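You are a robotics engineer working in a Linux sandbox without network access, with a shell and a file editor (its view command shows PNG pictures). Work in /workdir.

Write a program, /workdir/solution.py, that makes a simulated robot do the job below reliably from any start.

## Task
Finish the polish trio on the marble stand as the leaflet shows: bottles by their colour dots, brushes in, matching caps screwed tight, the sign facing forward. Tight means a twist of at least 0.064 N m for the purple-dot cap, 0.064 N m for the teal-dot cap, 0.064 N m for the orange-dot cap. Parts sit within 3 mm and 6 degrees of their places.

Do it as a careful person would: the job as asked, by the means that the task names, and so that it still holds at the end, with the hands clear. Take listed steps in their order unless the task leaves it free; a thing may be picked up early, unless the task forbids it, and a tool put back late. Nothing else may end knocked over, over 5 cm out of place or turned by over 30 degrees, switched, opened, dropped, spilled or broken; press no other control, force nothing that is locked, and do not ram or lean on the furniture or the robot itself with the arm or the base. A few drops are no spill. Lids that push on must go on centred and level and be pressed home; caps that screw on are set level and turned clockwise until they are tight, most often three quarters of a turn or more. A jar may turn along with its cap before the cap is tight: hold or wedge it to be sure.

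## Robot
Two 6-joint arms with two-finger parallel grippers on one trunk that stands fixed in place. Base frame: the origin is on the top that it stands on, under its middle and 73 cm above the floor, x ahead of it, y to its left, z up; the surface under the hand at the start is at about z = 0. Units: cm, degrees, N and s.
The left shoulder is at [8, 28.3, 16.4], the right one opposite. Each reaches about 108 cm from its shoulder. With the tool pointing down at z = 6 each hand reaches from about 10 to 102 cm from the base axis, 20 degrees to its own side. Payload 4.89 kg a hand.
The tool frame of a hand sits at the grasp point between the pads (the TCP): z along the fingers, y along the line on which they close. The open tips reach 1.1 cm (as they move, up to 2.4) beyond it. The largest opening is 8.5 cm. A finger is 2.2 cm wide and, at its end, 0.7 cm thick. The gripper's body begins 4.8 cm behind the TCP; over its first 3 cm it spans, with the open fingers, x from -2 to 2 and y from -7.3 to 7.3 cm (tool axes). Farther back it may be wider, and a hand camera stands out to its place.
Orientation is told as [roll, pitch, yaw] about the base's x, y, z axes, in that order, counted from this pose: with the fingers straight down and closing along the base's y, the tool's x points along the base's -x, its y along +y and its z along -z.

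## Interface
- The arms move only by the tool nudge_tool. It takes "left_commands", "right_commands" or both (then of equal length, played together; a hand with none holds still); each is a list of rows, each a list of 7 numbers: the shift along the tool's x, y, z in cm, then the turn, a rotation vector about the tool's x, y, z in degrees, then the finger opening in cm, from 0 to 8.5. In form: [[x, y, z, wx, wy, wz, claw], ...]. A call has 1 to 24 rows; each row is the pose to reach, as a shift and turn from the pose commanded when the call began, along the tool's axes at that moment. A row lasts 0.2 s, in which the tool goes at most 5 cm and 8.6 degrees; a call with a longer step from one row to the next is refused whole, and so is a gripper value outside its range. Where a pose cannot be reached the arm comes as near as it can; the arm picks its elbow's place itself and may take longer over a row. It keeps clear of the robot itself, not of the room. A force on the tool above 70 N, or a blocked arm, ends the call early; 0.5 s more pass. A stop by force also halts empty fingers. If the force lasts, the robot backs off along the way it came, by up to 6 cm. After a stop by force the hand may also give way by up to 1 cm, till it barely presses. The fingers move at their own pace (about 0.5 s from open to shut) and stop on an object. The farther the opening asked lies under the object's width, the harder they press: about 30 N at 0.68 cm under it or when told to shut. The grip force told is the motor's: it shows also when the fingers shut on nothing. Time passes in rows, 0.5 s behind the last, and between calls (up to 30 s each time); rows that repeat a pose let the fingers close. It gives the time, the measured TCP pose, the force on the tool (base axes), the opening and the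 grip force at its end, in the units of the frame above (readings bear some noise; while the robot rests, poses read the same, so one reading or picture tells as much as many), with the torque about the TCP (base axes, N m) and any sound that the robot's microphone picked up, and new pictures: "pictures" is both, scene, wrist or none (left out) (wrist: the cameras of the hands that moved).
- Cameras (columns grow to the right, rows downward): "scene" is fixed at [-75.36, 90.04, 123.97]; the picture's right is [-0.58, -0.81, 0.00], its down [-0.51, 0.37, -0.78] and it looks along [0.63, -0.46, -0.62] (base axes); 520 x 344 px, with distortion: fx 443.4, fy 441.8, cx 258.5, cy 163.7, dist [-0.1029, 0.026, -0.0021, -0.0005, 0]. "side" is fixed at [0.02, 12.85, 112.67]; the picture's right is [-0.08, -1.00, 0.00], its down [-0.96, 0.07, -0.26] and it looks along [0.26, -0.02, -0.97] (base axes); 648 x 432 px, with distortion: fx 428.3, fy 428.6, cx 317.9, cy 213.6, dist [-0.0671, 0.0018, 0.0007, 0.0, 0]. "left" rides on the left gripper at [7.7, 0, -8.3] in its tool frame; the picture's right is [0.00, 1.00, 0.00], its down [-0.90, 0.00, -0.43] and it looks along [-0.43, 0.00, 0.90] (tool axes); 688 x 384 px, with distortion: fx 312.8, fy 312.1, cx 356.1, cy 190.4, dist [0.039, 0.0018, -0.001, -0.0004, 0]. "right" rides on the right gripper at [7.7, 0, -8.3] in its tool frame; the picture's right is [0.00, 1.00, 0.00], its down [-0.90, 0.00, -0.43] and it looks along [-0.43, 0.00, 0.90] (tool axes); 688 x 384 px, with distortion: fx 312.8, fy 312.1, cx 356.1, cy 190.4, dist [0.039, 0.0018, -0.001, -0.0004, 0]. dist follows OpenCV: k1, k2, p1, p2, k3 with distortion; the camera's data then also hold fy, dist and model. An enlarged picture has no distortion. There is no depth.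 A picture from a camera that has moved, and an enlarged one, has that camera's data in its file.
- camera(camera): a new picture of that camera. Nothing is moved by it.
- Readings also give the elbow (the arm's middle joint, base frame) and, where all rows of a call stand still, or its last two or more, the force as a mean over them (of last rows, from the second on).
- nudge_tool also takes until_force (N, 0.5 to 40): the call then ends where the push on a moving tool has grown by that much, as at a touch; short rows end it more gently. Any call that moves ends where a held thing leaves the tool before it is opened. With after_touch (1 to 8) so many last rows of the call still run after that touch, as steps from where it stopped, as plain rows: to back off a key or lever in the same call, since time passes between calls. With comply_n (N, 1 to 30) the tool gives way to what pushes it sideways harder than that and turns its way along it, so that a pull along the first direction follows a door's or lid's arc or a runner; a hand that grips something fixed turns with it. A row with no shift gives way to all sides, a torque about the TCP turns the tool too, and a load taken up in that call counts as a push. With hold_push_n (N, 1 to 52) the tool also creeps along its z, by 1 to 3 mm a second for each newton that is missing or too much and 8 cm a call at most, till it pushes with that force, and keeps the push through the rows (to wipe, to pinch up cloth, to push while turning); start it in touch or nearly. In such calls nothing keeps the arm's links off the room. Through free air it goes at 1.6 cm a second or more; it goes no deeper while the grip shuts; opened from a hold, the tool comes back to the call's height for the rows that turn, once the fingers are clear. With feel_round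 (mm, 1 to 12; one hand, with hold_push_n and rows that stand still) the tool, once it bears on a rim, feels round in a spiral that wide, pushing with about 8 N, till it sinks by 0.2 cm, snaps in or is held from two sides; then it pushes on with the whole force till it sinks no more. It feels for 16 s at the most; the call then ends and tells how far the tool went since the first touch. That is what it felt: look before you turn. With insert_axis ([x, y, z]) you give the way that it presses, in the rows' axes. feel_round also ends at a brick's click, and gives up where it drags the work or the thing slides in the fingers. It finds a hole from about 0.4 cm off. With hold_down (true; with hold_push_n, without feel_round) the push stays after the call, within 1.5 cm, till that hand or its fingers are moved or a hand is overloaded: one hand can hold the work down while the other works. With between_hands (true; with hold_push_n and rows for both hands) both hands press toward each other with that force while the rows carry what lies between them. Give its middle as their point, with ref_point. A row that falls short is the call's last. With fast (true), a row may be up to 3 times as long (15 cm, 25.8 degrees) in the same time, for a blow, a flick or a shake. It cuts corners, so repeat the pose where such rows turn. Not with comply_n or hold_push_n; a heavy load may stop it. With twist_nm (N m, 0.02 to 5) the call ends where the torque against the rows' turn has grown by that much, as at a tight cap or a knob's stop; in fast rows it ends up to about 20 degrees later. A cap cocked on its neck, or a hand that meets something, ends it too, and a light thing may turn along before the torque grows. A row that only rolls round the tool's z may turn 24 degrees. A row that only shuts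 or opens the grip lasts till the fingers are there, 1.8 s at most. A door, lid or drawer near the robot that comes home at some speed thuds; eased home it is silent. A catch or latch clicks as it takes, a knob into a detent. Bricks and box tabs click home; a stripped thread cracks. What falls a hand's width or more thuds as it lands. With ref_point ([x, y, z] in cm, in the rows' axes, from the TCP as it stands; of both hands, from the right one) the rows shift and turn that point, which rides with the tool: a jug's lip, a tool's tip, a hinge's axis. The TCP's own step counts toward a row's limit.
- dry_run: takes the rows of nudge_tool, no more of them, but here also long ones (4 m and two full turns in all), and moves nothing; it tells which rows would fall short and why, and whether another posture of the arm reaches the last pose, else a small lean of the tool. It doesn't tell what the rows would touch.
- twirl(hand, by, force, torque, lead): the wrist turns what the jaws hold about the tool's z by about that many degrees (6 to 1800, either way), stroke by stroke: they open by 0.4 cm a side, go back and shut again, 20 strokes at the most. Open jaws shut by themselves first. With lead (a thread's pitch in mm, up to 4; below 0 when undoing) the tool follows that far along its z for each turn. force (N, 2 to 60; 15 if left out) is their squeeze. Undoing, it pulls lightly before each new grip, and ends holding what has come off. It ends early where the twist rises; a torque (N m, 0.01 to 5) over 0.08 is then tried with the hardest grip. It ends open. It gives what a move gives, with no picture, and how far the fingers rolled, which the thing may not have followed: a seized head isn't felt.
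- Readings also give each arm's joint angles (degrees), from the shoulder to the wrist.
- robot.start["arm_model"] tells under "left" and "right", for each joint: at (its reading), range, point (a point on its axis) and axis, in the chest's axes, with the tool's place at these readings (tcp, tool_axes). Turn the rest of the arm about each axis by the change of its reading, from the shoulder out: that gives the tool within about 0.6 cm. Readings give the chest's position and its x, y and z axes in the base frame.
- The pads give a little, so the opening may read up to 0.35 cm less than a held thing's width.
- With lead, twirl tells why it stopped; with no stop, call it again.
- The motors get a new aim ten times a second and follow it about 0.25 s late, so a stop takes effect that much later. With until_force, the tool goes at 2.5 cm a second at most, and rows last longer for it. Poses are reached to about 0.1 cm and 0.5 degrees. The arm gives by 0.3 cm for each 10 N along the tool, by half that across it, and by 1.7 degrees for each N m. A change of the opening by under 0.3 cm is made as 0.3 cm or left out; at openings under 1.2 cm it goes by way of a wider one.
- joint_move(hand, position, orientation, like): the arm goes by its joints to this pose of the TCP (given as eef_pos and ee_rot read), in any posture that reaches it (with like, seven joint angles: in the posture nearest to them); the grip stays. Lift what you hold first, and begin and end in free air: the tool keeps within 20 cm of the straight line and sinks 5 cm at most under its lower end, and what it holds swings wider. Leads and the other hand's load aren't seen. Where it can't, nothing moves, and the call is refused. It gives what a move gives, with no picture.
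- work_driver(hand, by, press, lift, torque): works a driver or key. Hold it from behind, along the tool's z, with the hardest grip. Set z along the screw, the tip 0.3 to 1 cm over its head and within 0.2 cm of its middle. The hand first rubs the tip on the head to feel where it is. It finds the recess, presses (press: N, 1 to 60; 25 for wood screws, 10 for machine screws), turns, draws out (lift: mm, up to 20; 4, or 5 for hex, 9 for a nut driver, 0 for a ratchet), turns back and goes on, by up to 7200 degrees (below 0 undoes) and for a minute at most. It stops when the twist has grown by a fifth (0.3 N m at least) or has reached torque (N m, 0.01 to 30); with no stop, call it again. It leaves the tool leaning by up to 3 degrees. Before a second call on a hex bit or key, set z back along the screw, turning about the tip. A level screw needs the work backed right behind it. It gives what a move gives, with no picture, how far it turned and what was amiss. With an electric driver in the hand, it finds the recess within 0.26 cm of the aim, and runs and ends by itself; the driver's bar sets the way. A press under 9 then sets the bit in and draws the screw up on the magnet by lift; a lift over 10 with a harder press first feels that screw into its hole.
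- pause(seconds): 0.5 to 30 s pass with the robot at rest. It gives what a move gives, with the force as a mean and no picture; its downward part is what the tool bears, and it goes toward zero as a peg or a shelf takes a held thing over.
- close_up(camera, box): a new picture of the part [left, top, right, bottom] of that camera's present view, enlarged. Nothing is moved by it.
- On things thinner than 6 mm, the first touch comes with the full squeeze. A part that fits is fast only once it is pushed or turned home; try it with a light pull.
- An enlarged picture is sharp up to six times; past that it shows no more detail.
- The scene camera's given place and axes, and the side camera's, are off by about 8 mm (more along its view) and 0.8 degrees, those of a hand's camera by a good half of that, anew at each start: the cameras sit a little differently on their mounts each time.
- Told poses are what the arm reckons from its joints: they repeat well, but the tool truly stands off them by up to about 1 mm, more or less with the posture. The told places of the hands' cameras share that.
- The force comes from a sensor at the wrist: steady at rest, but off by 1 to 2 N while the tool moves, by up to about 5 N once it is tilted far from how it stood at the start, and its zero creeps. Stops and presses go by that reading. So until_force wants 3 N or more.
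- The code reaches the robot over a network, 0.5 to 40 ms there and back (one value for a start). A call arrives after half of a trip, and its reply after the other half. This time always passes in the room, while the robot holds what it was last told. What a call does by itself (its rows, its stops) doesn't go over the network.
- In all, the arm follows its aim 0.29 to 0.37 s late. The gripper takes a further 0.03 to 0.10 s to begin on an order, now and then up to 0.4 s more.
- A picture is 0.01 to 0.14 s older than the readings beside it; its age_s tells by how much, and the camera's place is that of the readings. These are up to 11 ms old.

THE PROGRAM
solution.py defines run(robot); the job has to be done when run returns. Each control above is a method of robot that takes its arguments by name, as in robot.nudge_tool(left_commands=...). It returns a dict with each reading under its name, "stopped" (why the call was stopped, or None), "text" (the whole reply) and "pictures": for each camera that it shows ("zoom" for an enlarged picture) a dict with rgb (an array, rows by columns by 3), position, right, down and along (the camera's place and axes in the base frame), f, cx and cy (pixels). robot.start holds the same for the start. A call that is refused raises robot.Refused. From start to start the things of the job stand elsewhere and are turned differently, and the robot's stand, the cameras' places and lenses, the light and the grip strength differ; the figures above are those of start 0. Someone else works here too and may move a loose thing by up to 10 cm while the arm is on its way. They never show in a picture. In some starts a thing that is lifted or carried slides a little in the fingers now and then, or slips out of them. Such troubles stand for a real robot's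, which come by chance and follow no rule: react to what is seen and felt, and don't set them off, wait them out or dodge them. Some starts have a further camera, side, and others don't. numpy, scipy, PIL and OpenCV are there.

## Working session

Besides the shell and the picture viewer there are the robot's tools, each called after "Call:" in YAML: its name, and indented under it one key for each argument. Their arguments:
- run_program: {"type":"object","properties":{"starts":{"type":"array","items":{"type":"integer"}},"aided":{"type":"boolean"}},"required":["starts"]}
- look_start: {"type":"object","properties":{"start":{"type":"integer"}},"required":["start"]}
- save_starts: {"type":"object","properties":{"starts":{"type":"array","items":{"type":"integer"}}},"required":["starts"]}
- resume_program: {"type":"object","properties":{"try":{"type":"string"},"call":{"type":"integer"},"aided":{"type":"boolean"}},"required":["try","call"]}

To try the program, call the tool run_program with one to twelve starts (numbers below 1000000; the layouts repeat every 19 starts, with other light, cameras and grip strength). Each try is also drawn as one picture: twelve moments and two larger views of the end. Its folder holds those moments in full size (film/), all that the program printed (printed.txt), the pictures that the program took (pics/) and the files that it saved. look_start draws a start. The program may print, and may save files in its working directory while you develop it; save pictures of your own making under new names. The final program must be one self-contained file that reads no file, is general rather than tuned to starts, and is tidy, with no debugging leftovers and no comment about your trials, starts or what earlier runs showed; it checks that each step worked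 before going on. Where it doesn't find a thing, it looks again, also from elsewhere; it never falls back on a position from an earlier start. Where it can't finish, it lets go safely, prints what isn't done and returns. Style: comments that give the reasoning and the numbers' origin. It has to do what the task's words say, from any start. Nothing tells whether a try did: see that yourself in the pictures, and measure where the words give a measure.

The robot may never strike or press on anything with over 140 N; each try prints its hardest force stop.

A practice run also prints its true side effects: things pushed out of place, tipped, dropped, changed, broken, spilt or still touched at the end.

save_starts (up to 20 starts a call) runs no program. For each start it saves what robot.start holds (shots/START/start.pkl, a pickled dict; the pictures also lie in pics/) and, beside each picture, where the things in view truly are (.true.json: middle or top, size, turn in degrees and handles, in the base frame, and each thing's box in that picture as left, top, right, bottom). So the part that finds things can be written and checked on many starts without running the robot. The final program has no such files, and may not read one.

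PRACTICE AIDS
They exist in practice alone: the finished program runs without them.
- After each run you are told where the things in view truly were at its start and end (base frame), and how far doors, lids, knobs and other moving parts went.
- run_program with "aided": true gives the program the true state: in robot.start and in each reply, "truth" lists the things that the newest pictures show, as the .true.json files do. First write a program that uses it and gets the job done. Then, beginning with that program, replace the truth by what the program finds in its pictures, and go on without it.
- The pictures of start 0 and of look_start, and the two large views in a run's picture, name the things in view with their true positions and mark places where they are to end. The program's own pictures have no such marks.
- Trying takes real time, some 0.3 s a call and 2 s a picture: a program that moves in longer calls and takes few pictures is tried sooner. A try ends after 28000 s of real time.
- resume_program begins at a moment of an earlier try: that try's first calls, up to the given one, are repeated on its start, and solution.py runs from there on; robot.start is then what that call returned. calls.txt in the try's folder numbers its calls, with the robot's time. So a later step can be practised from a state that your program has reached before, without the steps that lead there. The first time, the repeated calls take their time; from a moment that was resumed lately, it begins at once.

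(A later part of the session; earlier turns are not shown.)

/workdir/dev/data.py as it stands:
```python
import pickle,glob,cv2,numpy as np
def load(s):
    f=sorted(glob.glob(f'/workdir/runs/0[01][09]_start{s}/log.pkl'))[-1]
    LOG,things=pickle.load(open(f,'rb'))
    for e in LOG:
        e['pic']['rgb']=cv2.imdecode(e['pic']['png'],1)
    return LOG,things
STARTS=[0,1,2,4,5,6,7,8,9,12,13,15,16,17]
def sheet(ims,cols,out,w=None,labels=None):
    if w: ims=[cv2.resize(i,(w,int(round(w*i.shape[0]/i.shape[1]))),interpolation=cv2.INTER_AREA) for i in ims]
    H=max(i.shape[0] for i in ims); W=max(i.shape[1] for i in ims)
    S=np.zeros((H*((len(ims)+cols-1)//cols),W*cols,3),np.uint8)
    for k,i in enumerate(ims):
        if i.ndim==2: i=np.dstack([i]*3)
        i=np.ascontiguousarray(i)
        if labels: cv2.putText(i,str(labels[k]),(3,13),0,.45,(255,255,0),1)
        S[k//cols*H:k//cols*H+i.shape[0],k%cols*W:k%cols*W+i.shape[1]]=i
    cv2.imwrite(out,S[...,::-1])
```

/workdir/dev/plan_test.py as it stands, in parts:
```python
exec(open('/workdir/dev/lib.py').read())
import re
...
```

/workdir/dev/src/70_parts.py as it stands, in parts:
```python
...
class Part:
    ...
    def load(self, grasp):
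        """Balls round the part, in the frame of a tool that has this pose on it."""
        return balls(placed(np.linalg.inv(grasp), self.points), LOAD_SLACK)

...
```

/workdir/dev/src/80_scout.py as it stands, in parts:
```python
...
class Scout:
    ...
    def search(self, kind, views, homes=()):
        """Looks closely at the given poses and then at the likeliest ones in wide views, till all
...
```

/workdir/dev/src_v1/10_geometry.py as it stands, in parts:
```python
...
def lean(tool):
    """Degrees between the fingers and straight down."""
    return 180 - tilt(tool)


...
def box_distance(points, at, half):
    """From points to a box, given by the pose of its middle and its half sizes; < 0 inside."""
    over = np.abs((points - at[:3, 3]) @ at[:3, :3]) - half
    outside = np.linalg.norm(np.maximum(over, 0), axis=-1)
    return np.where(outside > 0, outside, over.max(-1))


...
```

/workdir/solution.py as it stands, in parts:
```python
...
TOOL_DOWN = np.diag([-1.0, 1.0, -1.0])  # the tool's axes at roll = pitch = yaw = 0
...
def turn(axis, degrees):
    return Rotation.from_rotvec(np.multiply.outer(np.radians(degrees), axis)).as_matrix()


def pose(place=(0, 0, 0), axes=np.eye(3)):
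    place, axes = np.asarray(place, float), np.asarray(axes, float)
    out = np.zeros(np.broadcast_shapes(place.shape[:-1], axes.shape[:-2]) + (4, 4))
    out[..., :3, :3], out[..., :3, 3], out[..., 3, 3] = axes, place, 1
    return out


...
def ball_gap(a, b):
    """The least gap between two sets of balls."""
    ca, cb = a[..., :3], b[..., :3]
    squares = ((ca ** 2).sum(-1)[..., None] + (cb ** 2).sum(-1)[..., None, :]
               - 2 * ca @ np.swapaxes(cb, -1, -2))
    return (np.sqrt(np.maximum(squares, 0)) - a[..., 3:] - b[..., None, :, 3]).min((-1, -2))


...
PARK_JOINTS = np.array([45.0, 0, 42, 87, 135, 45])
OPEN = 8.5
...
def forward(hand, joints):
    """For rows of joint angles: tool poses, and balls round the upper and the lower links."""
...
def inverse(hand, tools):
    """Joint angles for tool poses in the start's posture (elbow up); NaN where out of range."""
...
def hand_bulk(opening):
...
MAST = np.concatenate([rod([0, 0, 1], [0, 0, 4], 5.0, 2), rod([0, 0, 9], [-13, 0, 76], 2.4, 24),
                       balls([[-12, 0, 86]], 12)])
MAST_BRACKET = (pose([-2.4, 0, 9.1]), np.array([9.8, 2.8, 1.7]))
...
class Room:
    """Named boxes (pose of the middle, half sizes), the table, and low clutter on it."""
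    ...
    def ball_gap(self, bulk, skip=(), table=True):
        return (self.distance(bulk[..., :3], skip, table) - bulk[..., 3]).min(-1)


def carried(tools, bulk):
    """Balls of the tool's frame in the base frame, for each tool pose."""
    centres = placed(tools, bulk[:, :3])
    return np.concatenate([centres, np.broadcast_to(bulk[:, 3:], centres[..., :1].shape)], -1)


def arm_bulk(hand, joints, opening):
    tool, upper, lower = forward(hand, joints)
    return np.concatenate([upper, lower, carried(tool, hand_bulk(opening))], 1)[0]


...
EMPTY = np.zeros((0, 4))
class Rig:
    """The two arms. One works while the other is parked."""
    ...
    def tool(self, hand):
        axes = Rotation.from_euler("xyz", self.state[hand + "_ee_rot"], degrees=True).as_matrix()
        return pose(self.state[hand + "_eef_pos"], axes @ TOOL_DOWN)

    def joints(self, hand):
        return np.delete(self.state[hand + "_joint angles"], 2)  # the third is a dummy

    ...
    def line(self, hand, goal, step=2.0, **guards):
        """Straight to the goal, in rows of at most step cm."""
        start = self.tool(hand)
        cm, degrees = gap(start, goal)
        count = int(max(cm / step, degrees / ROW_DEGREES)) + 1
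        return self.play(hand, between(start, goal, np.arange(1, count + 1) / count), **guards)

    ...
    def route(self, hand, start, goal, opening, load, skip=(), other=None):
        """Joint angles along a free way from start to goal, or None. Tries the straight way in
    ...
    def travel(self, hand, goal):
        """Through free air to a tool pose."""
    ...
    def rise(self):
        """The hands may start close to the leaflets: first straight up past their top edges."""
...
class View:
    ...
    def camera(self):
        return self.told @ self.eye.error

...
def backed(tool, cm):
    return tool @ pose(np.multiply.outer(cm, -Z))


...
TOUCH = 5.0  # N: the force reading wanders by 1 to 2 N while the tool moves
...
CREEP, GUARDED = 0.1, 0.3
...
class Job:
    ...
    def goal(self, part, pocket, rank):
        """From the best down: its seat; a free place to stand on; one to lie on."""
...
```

```bash
cd /workdir; sed -n 140,215p runs/017_start36/printed.txt | cut -c1-260
```

```text
   [473] twirl: fingers rolled: 527.0 | strokes: 5 | stopped: the twist at the wrist rose to the torque asked for
[481 1027s]    fit teal cap n=3 q=0.87 mid=[24.93 -9.95  7.56] tilt=0 yaw=0.0 0.8s TRUE teal-dot cap d=[ 0.07 -0.05 -0.06] yaw 65.0 tilt 0
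[481 1027s] choose 4.1s ('cap', -1, 'lay down', 'left')
[481 1027s] MOVE cap -> lay down left score=5.28 lean 15/15 open 4.0 grasp [-2.06  0.    1.3 ] target [14.92 -2.42  0.98]
[484 1037s]    stays True off=0.04 q=1.00 TRUE orange-dot cap d=[ 0.05 -0.01 -0.02] yaw -82.0 tilt 90
[497 1055s]    fit cap n=3 q=0.99 mid=[ 13.63 -32.88   1.63] tilt=90 yaw=10.1 0.6s TRUE orange-dot cap d=[ 0.07 -0.02 -0.03] yaw -82.0 tilt 90
[499 1059s]    fit cap n=4 q=0.98 mid=[ 13.63 -32.88   1.62] tilt=91 yaw=10.4 0.6s TRUE orange-dot cap d=[ 0.07 -0.02 -0.02] yaw -82.0 tilt 90
[501 1061s]    fit cap n=5 q=0.98 mid=[ 13.63 -32.88   1.62] tilt=91 yaw=10.3 0.8s TRUE orange-dot cap d=[ 0.07 -0.02 -0.02] yaw -82.0 tilt 90
Trying again: the cap: the fingers shut to 1.24 cm, not 1.96 cm
[501 1061s] choose 4.0s ('cap', -1, 'lay down', 'left')
[501 1061s] MOVE cap -> lay down left score=5.33 lean 14/15 open 4.0 grasp [-2.06  0.    1.3 ] target [14.92 -2.42  0.98]
[504 1069s]    stays True off=0.03 q=1.00 TRUE orange-dot cap d=[ 0.07 -0.02 -0.02] yaw -82.0 tilt 90
[517 1086s]    fit cap n=3 q=0.99 mid=[ 13.63 -32.87   1.64] tilt=90 yaw=10.3 0.6s TRUE orange-dot cap d=[ 0.07 -0.03 -0.04] yaw -82.0 tilt 90
[519 1089s]    fit cap n=4 q=0.99 mid=[ 13.63 -32.87   1.64] tilt=90 yaw=10.4 0.6s TRUE orange-dot cap d=[ 0.07 -0.03 -0.04] yaw -82.0 tilt 90
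[521 1092s]    fit cap n=5 q=0.98 mid=[ 13.63 -32.88   1.61] tilt=91 yaw=10.5 0.8s TRUE orange-dot cap d=[ 0.07 -0.02 -0.01] yaw -82.0 tilt 90
Trying again: the cap: the fingers shut to 1.24 cm, not 1.96 cm
[521 1092s] choose 4.3s ('cap', -1, 'lay down', 'left')
[521 1092s] MOVE cap -> lay down left score=5.42 lean 14/15 open 4.0 grasp [-2.06  0.    1.3 ] target [14.92 -2.42  0.98]
[524 1100s]    stays True off=0.02 q=1.00 TRUE orange-dot cap d=[ 0.07 -0.02 -0.01] yaw -82.0 tilt 90
[537 1118s]    fit cap n=3 q=0.99 mid=[ 13.62 -32.9    1.62] tilt=90 yaw=10.2 0.6s TRUE orange-dot cap d=[ 0.08  0.   -0.02] yaw -82.0 tilt 90
[539 1121s]    fit cap n=4 q=0.99 mid=[ 13.62 -32.9    1.62] tilt=90 yaw=10.3 0.7s TRUE orange-dot cap d=[ 0.08 -0.   -0.02] yaw -82.0 tilt 90
[541 1124s]    fit cap n=5 q=0.98 mid=[ 13.63 -32.89   1.62] tilt=90 yaw=10.4 0.8s TRUE orange-dot cap d=[ 0.07 -0.01 -0.02] yaw -82.0 tilt 90
Trying again: the cap: the fingers shut to 1.24 cm, not 1.96 cm
[541 1124s] choose 4.5s ('cap', -1, 'lay down', 'left')
[541 1124s] MOVE cap -> lay down left score=5.43 lean 17/8 open 4.0 grasp [-2.15 -0.57  2.36] target [14.   -8.17  0.98]
[544 1133s]    stays True off=0.07 q=1.00 TRUE orange-dot cap d=[ 0.07 -0.01 -0.02] yaw -82.0 tilt 90
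[557 1152s]    fit cap n=3 q=0.97 mid=[ 13.64 -32.89   1.6 ] tilt=91 yaw=10.5 0.7s TRUE orange-dot cap d=[ 0.06 -0.01 -0.  ] yaw -82.0 tilt 90
[559 1156s]    fit cap n=4 q=0.97 mid=[ 13.63 -32.89   1.6 ] tilt=91 yaw=10.4 0.6s TRUE orange-dot cap d=[ 0.07 -0.01 -0.  ] yaw -82.0 tilt 90
[561 1158s]    fit cap n=5 q=0.98 mid=[ 13.63 -32.89   1.61] tilt=90 yaw=10.4 0.8s TRUE orange-dot cap d=[ 0.07 -0.01 -0.01] yaw -82.0 tilt 90
Trying again: the cap: the fingers shut to 1.24 cm, not 1.96 cm
[579 1190s] survey 8
[595 1211s]    calibrate n=5 misfit=0.023 stand=[25.95 -9.95  0.07] yaw=0.23 e=[-0.19  0.58  0.1 ]
[616 1236s] stand ['orange', 'teal', 'purple'] {'right': (array([25.95, -9.95,  0.07]), np.float64(0.23)), 'left': (array([25.96, -9.98,  0.01]), np.float64(0.05))}
[622 1244s]    fit sign n=3 q=1.00 mid=[34.83  9.46  6.23] tilt=0 yaw=-7.0 0.2s TRUE header sign d=[-0.03  0.04  0.17] yaw -97.0 tilt 0
[628 1254s]    fit purple bottle n=3 q=0.97 mid=[24.96 -4.37  4.04] tilt=0 yaw=-94.8 1.0s TRUE open polish bottle d=[ 0.04 -0.03  0.06] yaw 176.0 tilt 0
[635 1267s]    fit teal bottle n=3 q=0.96 mid=[24.97 -9.97  4.05] tilt=0 yaw=174.1 1.0s TRUE open polish bottle d=[ 0.03 -0.03  0.05] yaw -96.0 tilt 0
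[641 1276s]    fit orange bottle n=3 q=0.97 mid=[ 24.89 -15.52   4.03] tilt=0 yaw=1.1 0.9s TRUE open polish bottle d=[0.11 0.02 0.07] yaw -90.0 tilt 0
[647 1284s]    fit brush n=3 q=0.79 mid=[ 24.98 -15.48   5.21] tilt=0 yaw=0.0 0.4s TRUE polish brush d=[ 0.02 -0.02  0.09] yaw -73.0 tilt 0
[653 1293s]    fit purple cap n=3 q=0.83 mid=[24.95 -4.34  7.54] tilt=0 yaw=0.0 0.8s TRUE purple-dot cap d=[ 0.05 -0.06 -0.04] yaw -54.0 tilt 0
[659 1302s]    fit teal cap n=3 q=0.83 mid=[24.93 -9.95  7.55] tilt=0 yaw=0.0 0.9s TRUE teal-dot cap d=[ 0.07 -0.05 -0.05] yaw 65.0 tilt 0
[665 1311s]    fit cap n=3 q=0.97 mid=[ 13.63 -32.89   1.61] tilt=91 yaw=10.5 0.6s TRUE orange-dot cap d=[ 0.07 -0.01 -0.01] yaw -82.0 tilt 90
[667 1315s]    fit cap n=4 q=0.98 mid=[ 13.63 -32.88   1.62] tilt=90 yaw=10.4 0.6s TRUE orange-dot cap d=[ 0.07 -0.02 -0.02] yaw -82.0 tilt 90
[669 1318s]    fit cap n=5 q=0.98 mid=[ 13.62 -32.88   1.62] tilt=91 yaw=10.4 0.7s TRUE orange-dot cap d=[ 0.08 -0.02 -0.02] yaw -82.0 tilt 90
[669 1318s] searched sign ['sign']
[669 1318s] searched bottle ['purple bottle', 'teal bottle', 'orange bottle']
[669 1318s] searched cap ['purple cap', 'teal cap', 'cap']
[669 1318s] searched brush ['brush', 'brush', 'brush']
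[669 1318s] choose 4.2s ('cap', -1, 'lay down', 'left')
[669 1318s] MOVE cap -> lay down left score=5.72 lean 14/15 open 4.0 grasp [-2.06  0.    1.3 ] target [14.92 -2.42  0.98]
[672 1325s]    stays True off=0.09 q=1.00 TRUE orange-dot cap d=[ 0.08 -0.02 -0.02] yaw -82.0 tilt 90
[685 1343s]    fit cap n=3 q=0.99 mid=[ 13.62 -32.89   1.67] tilt=89 yaw=-169.8 0.5s TRUE orange-dot cap d=[ 0.08 -0.01 -0.07] yaw -82.0 tilt 90
[687 1346s]    fit cap n=4 q=1.00 mid=[ 13.64 -32.88   1.66] tilt=90 yaw=10.5 0.6s TRUE orange-dot cap d=[ 0.06 -0.02 -0.06] yaw -82.0 tilt 90
[689 1349s]    fit cap n=5 q=0.98 mid=[ 13.64 -32.89   1.64] tilt=90 yaw=10.4 0.7s TRUE orange-dot cap d=[ 0.06 -0.01 -0.04] yaw -82.0 tilt 90
Trying again: the cap: the fingers shut to 1.24 cm, not 1.96 cm
[689 1349s] choose 3.9s ('cap', -1, 'lay down', 'left')
[689 1349s] MOVE cap -> lay down left score=6.55 lean 15/15 open 4.0 grasp [-2.06  0.    1.3 ] target [14.92 -2.42  0.98]
[692 1357s]    stays True off=0.01 q=1.00 TRUE orange-dot cap d=[ 0.06 -0.01 -0.04] yaw -82.0 tilt 90
[705 1374s]    fit cap n=3 q=0.99 mid=[ 13.62 -32.87   1.65] tilt=90 yaw=10.2 0.5s TRUE orange-dot cap d=[ 0.08 -0.03 -0.05] yaw -82.0 tilt 90
[707 1378s]    fit cap n=4 q=0.98 mid=[ 13.62 -32.88   1.61] tilt=91 yaw=10.3 0.6s TRUE orange-dot cap d=[ 0.08 -0.02 -0.01] yaw -82.0 tilt 90
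[709 1381s]    fit cap n=5 q=0.98 mid=[ 13.62 -32.87   1.62] tilt=91 yaw=10.2 0.8s TRUE orange-dot cap d=[ 0.08 -0.03 -0.02] yaw -82.0 tilt 90
Trying again: the cap: the fingers shut to 1.24 cm, not 1.96 cm
[709 1381s] choose 4.0s ('cap', -1, 'lay down', 'right')
[717 1405s]    fit cap n=3 q=0.99 mid=[ 13.66 -32.86   1.75] tilt=91 yaw=10.6 0.6s TRUE orange-dot cap d=[ 0.04 -0.04 -0.15] yaw -82.0 tilt 90
[719 1408s]    fit cap n=4 q=0.99 mid=[ 13.62 -32.89   1.7 ] tilt=90 yaw=10.5 0.6s TRUE orange-dot cap d=[ 0.08 -0.01 -0.1 ] yaw -82.0 tilt 90
[721 1411s]    fit cap n=5 q=0.99 mid=[ 13.61 -32.9    1.7 ] tilt=90 yaw=10.5 0.7s TRUE orange-dot cap d=[ 0.09 -0.   -0.1 ] yaw -82.0 tilt 90
[721 1411s] MOVE cap -> lay down right score=4.75 lean 45/0 open 5.7 grasp [-1.67 -1.39  1.83] target [ 15.83 -16.     0.98]
[725 1422s]    stays True off=0.11 q=0.99 TRUE orange-dot cap d=[ 0.09 -0.   -0.1 ] yaw -82.0 tilt 90
[739 1446s]    fit cap n=3 q=0.99 mid=[ 13.64 -32.89   1.7 ] tilt=91 yaw=10.7 0.6s TRUE orange-dot cap d=[ 0.06 -0.01 -0.1 ] yaw -82.0 tilt 90
[741 1448s]    fit cap n=4 q=0.99 mid=[ 13.65 -32.88   1.7 ] tilt=90 yaw=10.6 0.6s TRUE orange-dot cap d=[ 0.05 -0.02 -0.1 ] yaw -82.0 tilt 90
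[743 1451s]    fit cap n=5 q=0.99 mid=[ 13.65 -32.88   1.7 ] tilt=90 yaw=10.6 0.8s TRUE orange-dot cap d=[ 0.05 -0.02 -0.1 ] yaw -82.0 tilt 90
Trying again: the cap: the fingers shut to 2.96 cm, not 3.66 cm
[760 1482s] survey 8
[801 1536s] stand ['orange', 'teal', 'purple'] {'right': (array([25.95, -9.95,  0.07]), np.float64(0.23)), 'left': (array([25.96, -9.98,  0.01]), np.float64(0.05))}
[807 1545s]    fit sign n=3 q=0.96 mid=[34.76  9.42  6.28] tilt=0 yaw=-6.7 0.2s TRUE header sign d=[0.04 0.08 0.12] yaw -97.0 tilt 0
[814 1558s]    fit purple bottle n=3 q=0.99 mid=[24.92 -4.33  4.02] tilt=0 yaw=87.8 0.9s TRUE open polish bottle d=[ 0.08 -0.07  0.08] yaw 176.0 tilt 0
[820 1568s]    fit teal bottle n=3 q=0.92 mid=[24.95 -9.96  4.08] tilt=0 yaw=-96.0 1.0s TRUE open polish bottle d=[ 0.05 -0.04  0.02] yaw -96.0 tilt 0
```

```bash
cd /workdir; sed -n 480,492p runs/017_start36/calls.txt; cat dev/src/*.py > solution.py; cat >> solution.py <<'E'

def run(robot):
    np.set_printoptions(precision=2, suppress=True, linewidth=200)
    rig = Rig(robot, Room()); h='left'; rig.asked[h]=4.0
    t0 = rig.tool(h); goal = backed(t0, -7)
    print('start', t0[:3,3], 'goal', goal[:3,3], rig.joints(h))
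    def short(r): return ' | '.join(l for l in r['text'].split('\n') if not any(k in l for k in ('joint angles', 'elbow:', 'chest', 'truth')))[:900]
    r = robot.dry_run(left_commands=[[0,0,z,0,0,0,4.0] for z in (1,2,3,4,5,6,7)])
    print('DRY', list(r), r['text'][:900])
    print(rig.line(h, goal, GUARDED, until_force=TOUCH), rig.tool(h)[:3,3])
    print(short(rig.state))
    print(rig.line(h, goal), rig.tool(h)[:3,3])
    print(short(rig.state))
    robot.camera(camera='left'); robot.camera(camera='scene')
E
```

```text
480 1027.0 s nudge_tool
481 1027.0 s close_up
482 1033.3 s nudge_tool
483 1037.0 s nudge_tool
484 1037.0 s close_up
485 1041.0 s nudge_tool
486 1041.8 s nudge_tool
487 1042.7 s nudge_tool
488 1043.6 s nudge_tool
489 1045.1 s nudge_tool
490 1046.3 s nudge_tool
491 1048.0 s nudge_tool
492 1049.5 s nudge_tool
```

Call:
resume_program:
  try: "017_start36"
  call: 483

```text
start 36: the program ran to its end; ended at 1042 s after 5 calls; force stops 0; side effects: none; picture: runs/018_start36/film.png
truly, at the start (base frame, cm): open polish bottle middle [28.6, 4.7, 3.3], turned -135.0 degrees; polish brush middle [30.8, -32.0, 4.4], turned -118.0 degrees; open polish bottle middle [27.4, 14.6, 3.3], turned -103.0 degrees; polish brush middle [28.9, -35.7, 4.4], turned -118.0 degrees; open polish bottle middle [12.4, 3.6, 1.5], turned -109.0 degrees; polish brush middle [26.9, -39.4, 4.4], turned -118.0 degrees; header sign middle [34.8, 9.5, 6.4], turned -97.0 degrees; purple-dot cap middle [30.2, -21.6, 1.0], turned -149.0 degrees; teal-dot cap middle [10.5, -24.1, 1.0], turned 152.0 degrees; orange-dot cap middle [13.7, -33.0, 1.6], turned -80.0 degrees; swatch stick middle [34.9, 29.8, 1.8], turned -89.0 degrees; leaflet middle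 [55.0, -10.9, 13.3], turned -87.0 degrees; swatch stick middle [31.3, 29.8, 1.8], turned -90.0 degrees; leaflet middle [53.4, 51.5, 13.3], turned -90.0 degrees; swatch stick middle [27.6, 29.8, 1.8], turned -91.0 degrees; bottle board middle [27.9, 10.3, 1.3], turned -97.0 degrees
truly, at the end (base frame, cm): open polish bottle middle [25.0, -4.4, 4.1], turned 176.0 degrees; polish brush middle [25.1, -4.3, 5.3], turned -111.0 degrees; open polish bottle middle [25.0, -10.0, 4.1], turned -96.0 degrees; polish brush middle [25.0, -15.5, 5.3], turned -73.0 degrees; open polish bottle middle [25.0, -15.5, 4.1], turned -90.0 degrees; polish brush middle [25.0, -10.0, 5.3], turned -19.0 degrees; header sign middle [34.8, 9.5, 6.4], turned -97.0 degrees; purple-dot cap middle [25.0, -4.4, 7.5], turned -54.0 degrees; teal-dot cap middle [25.0, -10.0, 7.5], turned 65.0 degrees; orange-dot cap middle [13.7, -32.9, 1.6], turned -82.0 degrees; brush rack middle [24.4, -33.3, 2.9], turned -118.0 degrees; marble bottle stand middle [26.0, -10.0, 1.4], turned -90.0 degrees; leaflet middle [55.0, -10.9, 13.3], turned -87.0 degrees
start [ 15.92 -32.49  10.44] goal [ 14.19 -32.79   3.66] [  67.5   40.2   71.3  108.4   75.8 -102.6]
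DRY ['stopped', 'text', 'left hand would fall short', 'pictures'] left hand would fall short: row 5, 6, 7 (row 5: the arm would meet the robot's body; short by 0.9 cm and 0.0 degrees; no clear posture reaches the last pose from here)
None [ 14.89 -32.7    6.44]
time_s: 1040.9 | left_eef_pos: [14.89, -32.7, 6.44] | left_ee_rot: [0.0, -14.6, -169.6] | left_force: [0.6, -0.8, 2.2] | left_wrist_torque: [0.17, 0.01, -0.01] | left_width: 3.96 | left_grasp_force: 0.1 | left hand out of reach, approached as far as the arm can: row 16 (row 16: the arm would meet the robot's body; short by 0.5 cm and 0.0 degrees) | right_eef_pos: [40.76, -12.48, 83.02] | right_ee_rot: [16.0, -58.5, -28.4] | right_force: [1.1, 1.7, 0.5] | right_wrist_torque: [-0.09, 0.17, -0.2] | right_width: 2.96 | right_grasp_force: 0.1 | left joints allow a turn about the tool's z of: [0.0, -60.0] | head pan, tilt: [-12.2, 67.7]
None [ 14.88 -32.71   6.45]
time_s: 1041.8 | left_eef_pos: [14.88, -32.71, 6.45] | left_ee_rot: [0.0, -14.6, -169.6] | left_force: [0.3, -0.7, 1.8] | left_wrist_torque: [0.15, -0.02, -0.02] | left_width: 3.96 | left_grasp_force: 0.2 | left hand out of reach, approached as far as the arm can: row 1 (row 1: the arm would meet the robot's body; short by 1.4 cm and 0.0 degrees) | right_eef_pos: [40.76, -12.48, 83.02] | right_ee_rot: [16.0, -58.5, -28.4] | right_force: [1.1, 1.8, 0.4] | right_wrist_torque: [-0.1, 0.16, -0.22] | right_width: 2.96 | right_grasp_force: 0.1 | left joints allow a turn about the tool's z of: [0.0, -60.0] | head pan, tilt: [-12.2, 67.7]
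```

```bash
cd /workdir
cat dev/src/*.py > solution.py; cat >> solution.py <<'E'

def run(robot):
    import pickle, re
    np.set_printoptions(precision=2, suppress=True, linewidth=200)
    room = Room(); room.boxes = {'bracket': MAST_BRACKET}
    rig = Rig(robot, room); h='left'
    rig.rise()
    rig.travel(h, pose([36, 0, 38], TOOL_DOWN))
    rng = np.random.default_rng(1); out = []
    idle = arm_bulk('right', PARK_JOINTS, OPEN); body = np.concatenate([idle[idle[:, 3] > 1], MAST])
    def selfgap(tools, w):
        J = inverse(h, tools); tool, up, lo = forward(h, J); g = carried(tool, hand_bulk(w)); links = np.concatenate([up[:, 8:], lo], 1)
        return np.min([ball_gap(np.concatenate([g, links], 1), body), ball_gap(np.concatenate([g, lo[:, 11:]], 1), up), ball_gap(g, lo[:, :15]), room.ball_gap(g, table=False)], 0)
    while len(out) < 450:
        c = [np.array([6, -42, 0]), np.array([6, 42, 0]), np.array([2, 0, 0])][len(out) % 3]
        a = rng.uniform(-80, 80) + [35, -35, 0][len(out) % 3]; u = turn(Z, a)[:, 0]
        axes = turn(Z, rng.uniform(0, 360)) @ turn(Y, rng.choice([0, 0, 15, 30, 45]) * rng.choice([-1, 1])) @ TOOL_DOWN
        w = float(rng.choice([2, 4, 5.7])); z = rng.uniform(3, 8)
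        rs = np.arange(32, 4, -0.25); tools = pose(c + rs[:, None] * u + z * Z, axes)
        J = inverse(h, tools); ok = np.isfinite(J[:, 0])
        n = np.argmin(ok) if not ok.all() else len(ok)
        if n < 30: continue
        g = selfgap(tools[:n], w)
        if g[0] < 7 or g.min() > 1.5: continue
        k = np.argmax(g < 0.0) if g.min() < 0 else n - 1
        idx = np.arange(k - 38, k + 1, 2)
        if idx[0] < 0: continue
        start = rig.tool(h); Js = inverse(h, start)[0]
        way = rig.route(h, Js, J[idx[0]], w, EMPTY) if 0 else np.linspace(Js, J[idx[0]], 5)
        P = np.concatenate([forward(h, way[1:])[0], tools[idx]])
        steps = np.linalg.inv(start) @ P
        rows = np.c_[steps[:, :3, 3], Rotation.from_matrix(steps[:, :3, :3]).as_rotvec(degrees=True), np.full(len(P), w)]
        try: r = robot.dry_run(left_commands=rows.tolist())
        except robot.Refused as e:
            print('ref', e); out.append(None); continue
        out.append(dict(P=P, w=w, text=r['text'], keys=list(r)))
    pickle.dump(out, open('probe.pkl', 'wb'))
    print('done')
E
```

```text
(no output)
```

Call:
run_program:
  starts: [36]

```text
start 36: the program ran to its end; ended at 43 s after 455 calls; force stops 0; side effects: none; picture: runs/019_start36/film.png
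truly, at the start (base frame, cm): open polish bottle middle [28.6, 4.7, 3.3], turned -135.0 degrees; polish brush middle [30.8, -32.0, 4.4], turned -118.0 degrees; open polish bottle middle [27.4, 14.6, 3.3], turned -103.0 degrees; polish brush middle [28.9, -35.7, 4.4], turned -118.0 degrees; open polish bottle middle [12.4, 3.6, 1.5], turned -109.0 degrees; polish brush middle [26.9, -39.4, 4.4], turned -118.0 degrees; header sign middle [34.8, 9.5, 6.4], turned -97.0 degrees; purple-dot cap middle [30.2, -21.6, 1.0], turned -149.0 degrees; teal-dot cap middle [10.5, -24.1, 1.0], turned 152.0 degrees; orange-dot cap middle [13.7, -33.0, 1.6], turned -80.0 degrees; swatch stick middle [34.9, 29.8, 1.8], turned -89.0 degrees; leaflet middle [55.0, -10.9, 13.3], turned -87.0 degrees; swatch stick middle [31.3, 29.8, 1.8], turned -90.0 degrees; leaflet middle [53.4, 51.5, 13.3], turned -90.0 degrees; swatch stick middle [27.6, 29.8, 1.8], turned -91.0 degrees; bottle board middle [27.9, 10.3, 1.3], turned -97.0 degrees
truly, at the end (base frame, cm): open polish bottle middle [28.6, 4.7, 3.3], turned -135.0 degrees; polish brush middle [30.8, -32.0, 4.4], turned -118.0 degrees; open polish bottle middle [27.4, 14.6, 3.3], turned -103.0 degrees; polish brush middle [28.9, -35.7, 4.4], turned -118.0 degrees; open polish bottle middle [12.4, 3.6, 1.5], turned -109.0 degrees; polish brush middle [26.9, -39.4, 4.4], turned -118.0 degrees; header sign middle [34.8, 9.5, 6.4], turned -97.0 degrees; purple-dot cap middle [30.2, -21.6, 1.0], turned -149.0 degrees; teal-dot cap middle [10.5, -24.1, 1.0], turned 152.0 degrees; orange-dot cap middle [13.7, -33.0, 1.6], turned -80.0 degrees; leaflet middle [55.0, -10.9, 13.3], turned -87.0 degrees; bottle board middle [27.9, 10.3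, 1.3], turned -97.0 degrees; marble bottle stand middle [26.0, -10.0, 1.4], turned -90.0 degrees
done
```

```bash
cd /workdir; cat > dev/t.py <<'E'
exec(open('dev/lib.py').read())
import re,collections
D=pickle.load(open('runs/019_start36/probe.pkl','rb'))
h='left'
idle = arm_bulk('right', PARK_JOINTS, OPEN); idle=idle[idle[:,3]>1]
print(collections.Counter(re.sub(r'[\d.]+','#',re.sub(r'row [\d, ]+\(','(',d['text'])) for d in D if d).most_common(12))
R=[]
for i,d in enumerate(D):
    if not d: continue
    m=re.search(r'\(row (\d+): ([^;]*); short by (\S+) cm',d['text'])
    k=int(m[1])-1 if m else 23
    if k<5: continue
    P=d['P'][k]; J=inverse(h,P); tool,up,lo=forward(h,J); hb=hand_bulk(d['w']); g=carried(tool,hb)[0]
    mine=np.concatenate([g,lo[0],up[0,8:]]); names=['finger']*(len(hb)-9)+['palm']*3+['body']*2+['box']*2+['cam','strut']+['lo%d'%j for j in range(lo.shape[1])]+['up']*(up.shape[1]-8)
    others={'idle':idle,'mast':MAST,'own':up[0]}
    best=(99,)
    for n,o in others.items():
        mm=mine if n!='own' else np.concatenate([g,lo[0,11:]]); nn=names if n!='own' else names[:len(g)]+names[len(g)+11:]
        G=np.linalg.norm(mm[:,None,:3]-o[None,:,:3],axis=2)-mm[:,None,3]-o[None,:,3]
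        a,b=np.unravel_index(G.argmin(),G.shape)
        if G.min()<best[0]: best=(round(G.min(),2),n,int(b),nn[a])
    G=box_distance(mine[:,:3],*MAST_BRACKET)-mine[:,3]
    if G.min()<best[0]: best=(round(G.min(),2),'bracket',0,names[G.argmin()])
    R.append((i%3,bool(m),m and m[2],m and m[3],best,P[:3,3].round(1),round(lean(P)),d['w']))
for c in range(3):
    rr=[r for r in R if r[0]==c]; print(c,len(rr),sum(r[1] for r in rr)); 
    print(np.histogram([r[4][0] for r in rr if r[1]],np.arange(-1,9))[0])
    for r in sorted([r for r in rr if r[1]],key=lambda r:-r[4][0])[:100:5]: print('  ',r[2:])
E
python3 dev/t.py
```

```text
[('every row is in reach', 138), ("left hand would fall short: (row #: the arm would meet the robot's body; short by # cm and # degrees; no clear posture reaches the last pose from here)", 85), ("left hand would fall short: (row #: the arm would meet the robot's body; short by # cm and # degrees; no clear posture reaches the last pose from here; it does with the tool turned by [-#, #, #] degrees about the base axes)", 68), ("left hand would fall short: (row #: the arm would meet the robot's body; short by # cm and # degrees; no clear posture reaches the last pose from here; it does with the tool turned by [#, #, #] degrees about the base axes)", 45), ('left hand would fall short: (row #: the arm would meet the other arm; short by # cm and # degrees; no clear posture reaches the last pose from here; it does with the tool turned by [-#, #, #] degrees about the base axes)', 20), ('left hand would fall short: (row #: joint # at its end (# is at the shoulder); short by # cm and # degrees; no clear posture reaches the last pose from here)', 15), ("left hand would fall short: (row #: the arm would meet the robot's body; short by # cm and # degrees; no clear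 posture reaches the last pose from here; it does with the tool turned by [#, #, -#] degrees about the base axes)", 15), ('left hand would fall short: (row #: joint # at its end (# is at the shoulder); short by # cm and # degrees; another posture of the arm reaches the last pose)', 15), ("left hand would fall short: (row #: the arm would meet the robot's body; short by # cm and # degrees; no clear posture reaches the last pose from here; it does with the tool turned by [-#, #, -#] degrees about the base axes)", 11), ('left hand would fall short: (row #: the arm would meet the other arm; short by # cm and # degrees; no clear posture reaches the last pose from here; it does with the tool turned by [-#, -#, #] degrees about the base axes)', 11), ('left hand would fall short: (row #: joint # at its end (# is at the shoulder); short by # cm and # degrees; no clear posture reaches the last pose from here; it does with the tool turned by [-#, #, #] degrees about the base axes)', 9), ("left hand would fall short: (row #: the arm would meet the robot's body; short by # cm and # degrees; no clear posture reaches the last pose from here; it does with the tool turned by [-#, -#, #] degrees about the base axes)", 5)]
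0 130 124
[ 5 39 30 20 18 10  2  0  0]
   ("the arm would meet the robot's body", '0.4', (np.float64(5.61), 'idle', 0, 'finger'), array([ 21.3, -44.6,   4.4]), 45, 2.0)
   ("the arm would meet the robot's body", '0.6', (np.float64(4.26), 'idle', 0, 'finger'), array([ 21. , -45. ,   3.2]), 45, 4.0)
   ("the arm would meet the robot's body", '0.7', (np.float64(4.04), 'idle', 2, 'finger'), array([ 22.1, -48.1,   4.3]), 30, 4.0)
   ("the arm would meet the robot's body", '0.4', (np.float64(3.73), 'idle', 1, 'finger'), array([ 17.6, -36.2,   7.2]), 30, 5.7)
   ("the arm would meet the robot's body", '0.3', (np.float64(3.52), 'idle', 0, 'finger'), array([ 13.8, -31. ,   4.5]), 45, 2.0)
   ("the arm would meet the robot's body", '0.8', (np.float64(3.21), 'idle', 5, 'cam'), array([ 13.3, -29.7,   4.4]), 30, 2.0)
   ("the arm would meet the robot's body", '0.4', (np.float64(2.98), 'idle', 0, 'finger'), array([ 18.7, -39.2,   5.5]), 30, 4.0)
   ("the arm would meet the robot's body", '0.3', (np.float64(2.81), 'mast', 11, 'lo2'), array([ 23. , -41.2,   3.4]), 0, 4.0)
   ("the arm would meet the robot's body", '0.6', (np.float64(2.44), 'mast', 11, 'lo2'), array([ 23.2, -42.6,   3.6]), 0, 5.7)
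   ("the arm would meet the robot's body", '0.4', (np.float64(2.19), 'idle', 2, 'finger'), array([ 20.2, -38.9,   4.8]), 15, 5.7)
   ("the arm would meet the robot's body", '0.8', (np.float64(1.94), 'idle', 5, 'finger'), array([ 14.6, -29.4,   7.5]), 15, 2.0)
   ("the arm would meet the robot's body", '0.6', (np.float64(1.78), 'idle', 0, 'finger'), array([ 18.1, -40. ,   3.5]), 45, 4.0)
   ("the arm would meet the robot's body", '0.5', (np.float64(1.7), 'idle', 1, 'finger'), array([ 13. , -34.5,   6.6]), 45, 4.0)
   ("the arm would meet the robot's body", '0.6', (np.float64(1.51), 'idle', 4, 'lo23'), array([ 22.6, -37.3,   3.7]), 30, 5.7)
   ("the arm would meet the robot's body", '0.6', (np.float64(1.36), 'idle', 5, 'cam'), array([ 17.2, -33.6,   4.1]), 0, 4.0)
   ("the arm would meet the robot's body", '0.4', (np.float64(1.24), 'idle', 2, 'finger'), array([ 19.6, -35.2,   6.5]), 45, 5.7)
   ('the arm would meet the other arm', '0.4', (np.float64(0.95), 'idle', 5, 'box'), array([ 16.3, -29.4,   4.9]), 15, 2.0)
   ("the arm would meet the robot's body", '0.4', (np.float64(0.91), 'idle', 1, 'finger'), array([ 11.7, -34.1,   8. ]), 45, 2.0)
   ("the arm would meet the robot's body", '0.5', (np.float64(0.79), 'idle', 6, 'cam'), array([ 15.6, -30.2,   3. ]), 0, 4.0)
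   ('the arm would meet the other arm', '0.3', (np.float64(0.76), 'idle', 3, 'box'), array([ 17.6, -35.1,   4. ]), 0, 5.7)
1 143 135
[15 41 43 32  4  0  0  0  0]
   ("the arm would meet the robot's body", '0.3', (np.float64(3.14), 'own', 4, 'lo13'), array([24.7, 33.7,  6.5]), 0, 4.0)
   ("the arm would meet the robot's body", '0.7', (np.float64(2.81), 'mast', 15, 'lo2'), array([26.6, 44.8,  6.1]), 0, 2.0)
   ("the arm would meet the robot's body", '0.7', (np.float64(2.68), 'own', 7, 'finger'), array([17.1, 24.2,  5.9]), 0, 5.7)
   ("the arm would meet the robot's body", '0.4', (np.float64(2.53), 'own', 7, 'finger'), array([12.9, 22.7,  7.4]), 0, 2.0)
   ("the arm would meet the robot's body", '0.4', (np.float64(2.34), 'own', 8, 'finger'), array([23.2, 32.9,  7.9]), 45, 4.0)
   ("the arm would meet the robot's body", '0.6', (np.float64(2.26), 'own', 8, 'box'), array([21.7, 54.4,  6.6]), 0, 4.0)
   ("the arm would meet the robot's body", '0.7', (np.float64(2.17), 'own', 8, 'finger'), array([20.4, 55.2,  7.9]), 45, 5.7)
   ("the arm would meet the robot's body", '0.5', (np.float64(2.04), 'own', 8, 'finger'), array([21.1, 28.9,  6.7]), 0, 4.0)
   ("the arm would meet the robot's body", '0.6', (np.float64(1.88), 'own', 8, 'finger'), array([20.8, 39.8,  6.6]), 15, 5.7)
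   ("the arm would meet the robot's body", '0.7', (np.float64(1.75), 'own', 6, 'cam'), array([17.2, 47.6,  7.2]), 45, 5.7)
   ("the arm would meet the robot's body", '0.5', (np.float64(1.65), 'own', 7, 'finger'), array([21.4, 29.2,  7.3]), 0, 5.7)
   ("the arm would meet the robot's body", '0.4', (np.float64(1.61), 'own', 6, 'box'), array([20.5, 39.1,  5.2]), 15, 4.0)
   ("the arm would meet the robot's body", '0.6', (np.float64(1.45), 'own', 8, 'box'), array([14.5, 25. ,  7.5]), 0, 5.7)
   ("the arm would meet the robot's body", '0.7', (np.float64(1.36), 'own', 7, 'finger'), array([20.1, 49.1,  5.9]), 15, 5.7)
   ("the arm would meet the robot's body", '0.6', (np.float64(1.28), 'own', 8, 'box'), array([22. , 31.8,  7.1]), 0, 4.0)
   ("the arm would meet the robot's body", '0.7', (np.float64(1.16), 'own', 8, 'finger'), array([22.2, 53.7,  7.7]), 0, 5.7)
   ("the arm would meet the robot's body", '0.8', (np.float64(0.99), 'own', 8, 'box'), array([13.2, 22. ,  4.2]), 45, 5.7)
   ("the arm would meet the robot's body", '0.4', (np.float64(0.83), 'own', 7, 'cam'), array([23.5, 40.9,  6.3]), 30, 5.7)
   ("the arm would meet the robot's body", '0.6', (np.float64(0.7), 'own', 8, 'cam'), array([20.5, 51.3,  3.4]), 45, 2.0)
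   ("the arm would meet the robot's body", '0.5', (np.float64(0.56), 'own', 8, 'cam'), array([26.6, 33.5,  5.4]), 0, 5.7)
2 135 11
[7 4 0 0 0 0 0 0 0]
   ("the arm would meet the robot's body", '0.8', (np.float64(0.35), 'bracket', 0, 'finger'), array([ 6.8, -6.7,  6.5]), 0, 2.0)
   ("the arm would meet the robot's body", '0.6', (np.float64(-0.02), 'bracket', 0, 'palm'), array([7.1, 4.4, 5.5]), 0, 4.0)
   ("the arm would meet the robot's body", '0.4', (np.float64(-0.18), 'bracket', 0, 'finger'), array([ 6. , -5.5,  7. ]), 0, 4.0)
```

```bash
cd /workdir; cat > dev/t2.py <<'E'
exec(open('dev/lib.py').read())
import re
D=pickle.load(open('runs/019_start36/probe.pkl','rb')); h='left'
S=24
im=np.full((900,1500,3),255,np.uint8)
def px(a,b,o): return int(o[0]+a*S),int(o[1]-b*S)
for i,d in enumerate(D):
    if not d or i%3: continue
    m=re.search(r'\(row (\d+): ([^;]*); short by (\S+) cm',d['text'])
    if m and 'meet' not in m[2]: continue
    k=int(m[1])-2 if m else 23
    if k<4: continue
    for kk in range(4,k+1):
        P=d['P'][kk]; g=carried(P[None],hand_bulk(d['w']))[0]
        rel=g[:,:3]-[6,-42,0]; r=np.hypot(*rel[:,:2].T)
        for q,rr,b in zip(rel,r,g):
            cv2.circle(im,px(rr,q[2],(50,850)),max(1,int(b[3]*S)),(200,200,200),-1)
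            if q[2]-b[3]<5: cv2.circle(im,px(q[0],q[1],(950,450)),max(1,int(np.sqrt(max(b[3]**2-max(q[2]-5,0)**2,0))*S)),(200,200,200),-1)
for i,d in enumerate(D):
    if not d or i%3: continue
    m=re.search(r'\(row (\d+): ([^;]*); short by (\S+) cm',d['text'])
    if not m or 'meet' not in m[2] or int(m[1])<6: continue
    P=d['P'][int(m[1])-1]; g=carried(P[None],hand_bulk(d['w']))[0]
    rel=g[:,:3]-[6,-42,0]; r=np.hypot(*rel[:,:2].T); j=(r-g[:,3]).argmin()
    tool,up,lo=forward(h,inverse(h,P)); mast=ball_gap(np.concatenate([up[0,8:],lo[0]]),MAST)
    c=(255,0,0) if mast<3.2 else (0,0,255) if 'body' in m[2] else (0,160,0)
    cv2.circle(im,px(r[j]-g[j,3],rel[j,2],(50,850)),4,c,-1)
    if rel[j,2]<6: cv2.circle(im,px(*(rel[j,:2]*(1-g[j,3]/r[j])),(950,450)),4,c,-1)
for v in range(0,30,5):
    cv2.line(im,px(v,0,(50,850)),px(v,30,(50,850)),(0,0,0)); cv2.line(im,px(0,v,(50,850)),px(25,v,(50,850)),(0,0,0))
for v in (5,10,15): cv2.circle(im,(950,450),v*S,(0,0,0))
cv2.imwrite('dev/a.png',im)
E
python3 dev/t2.py
```

```text
(no output)
```

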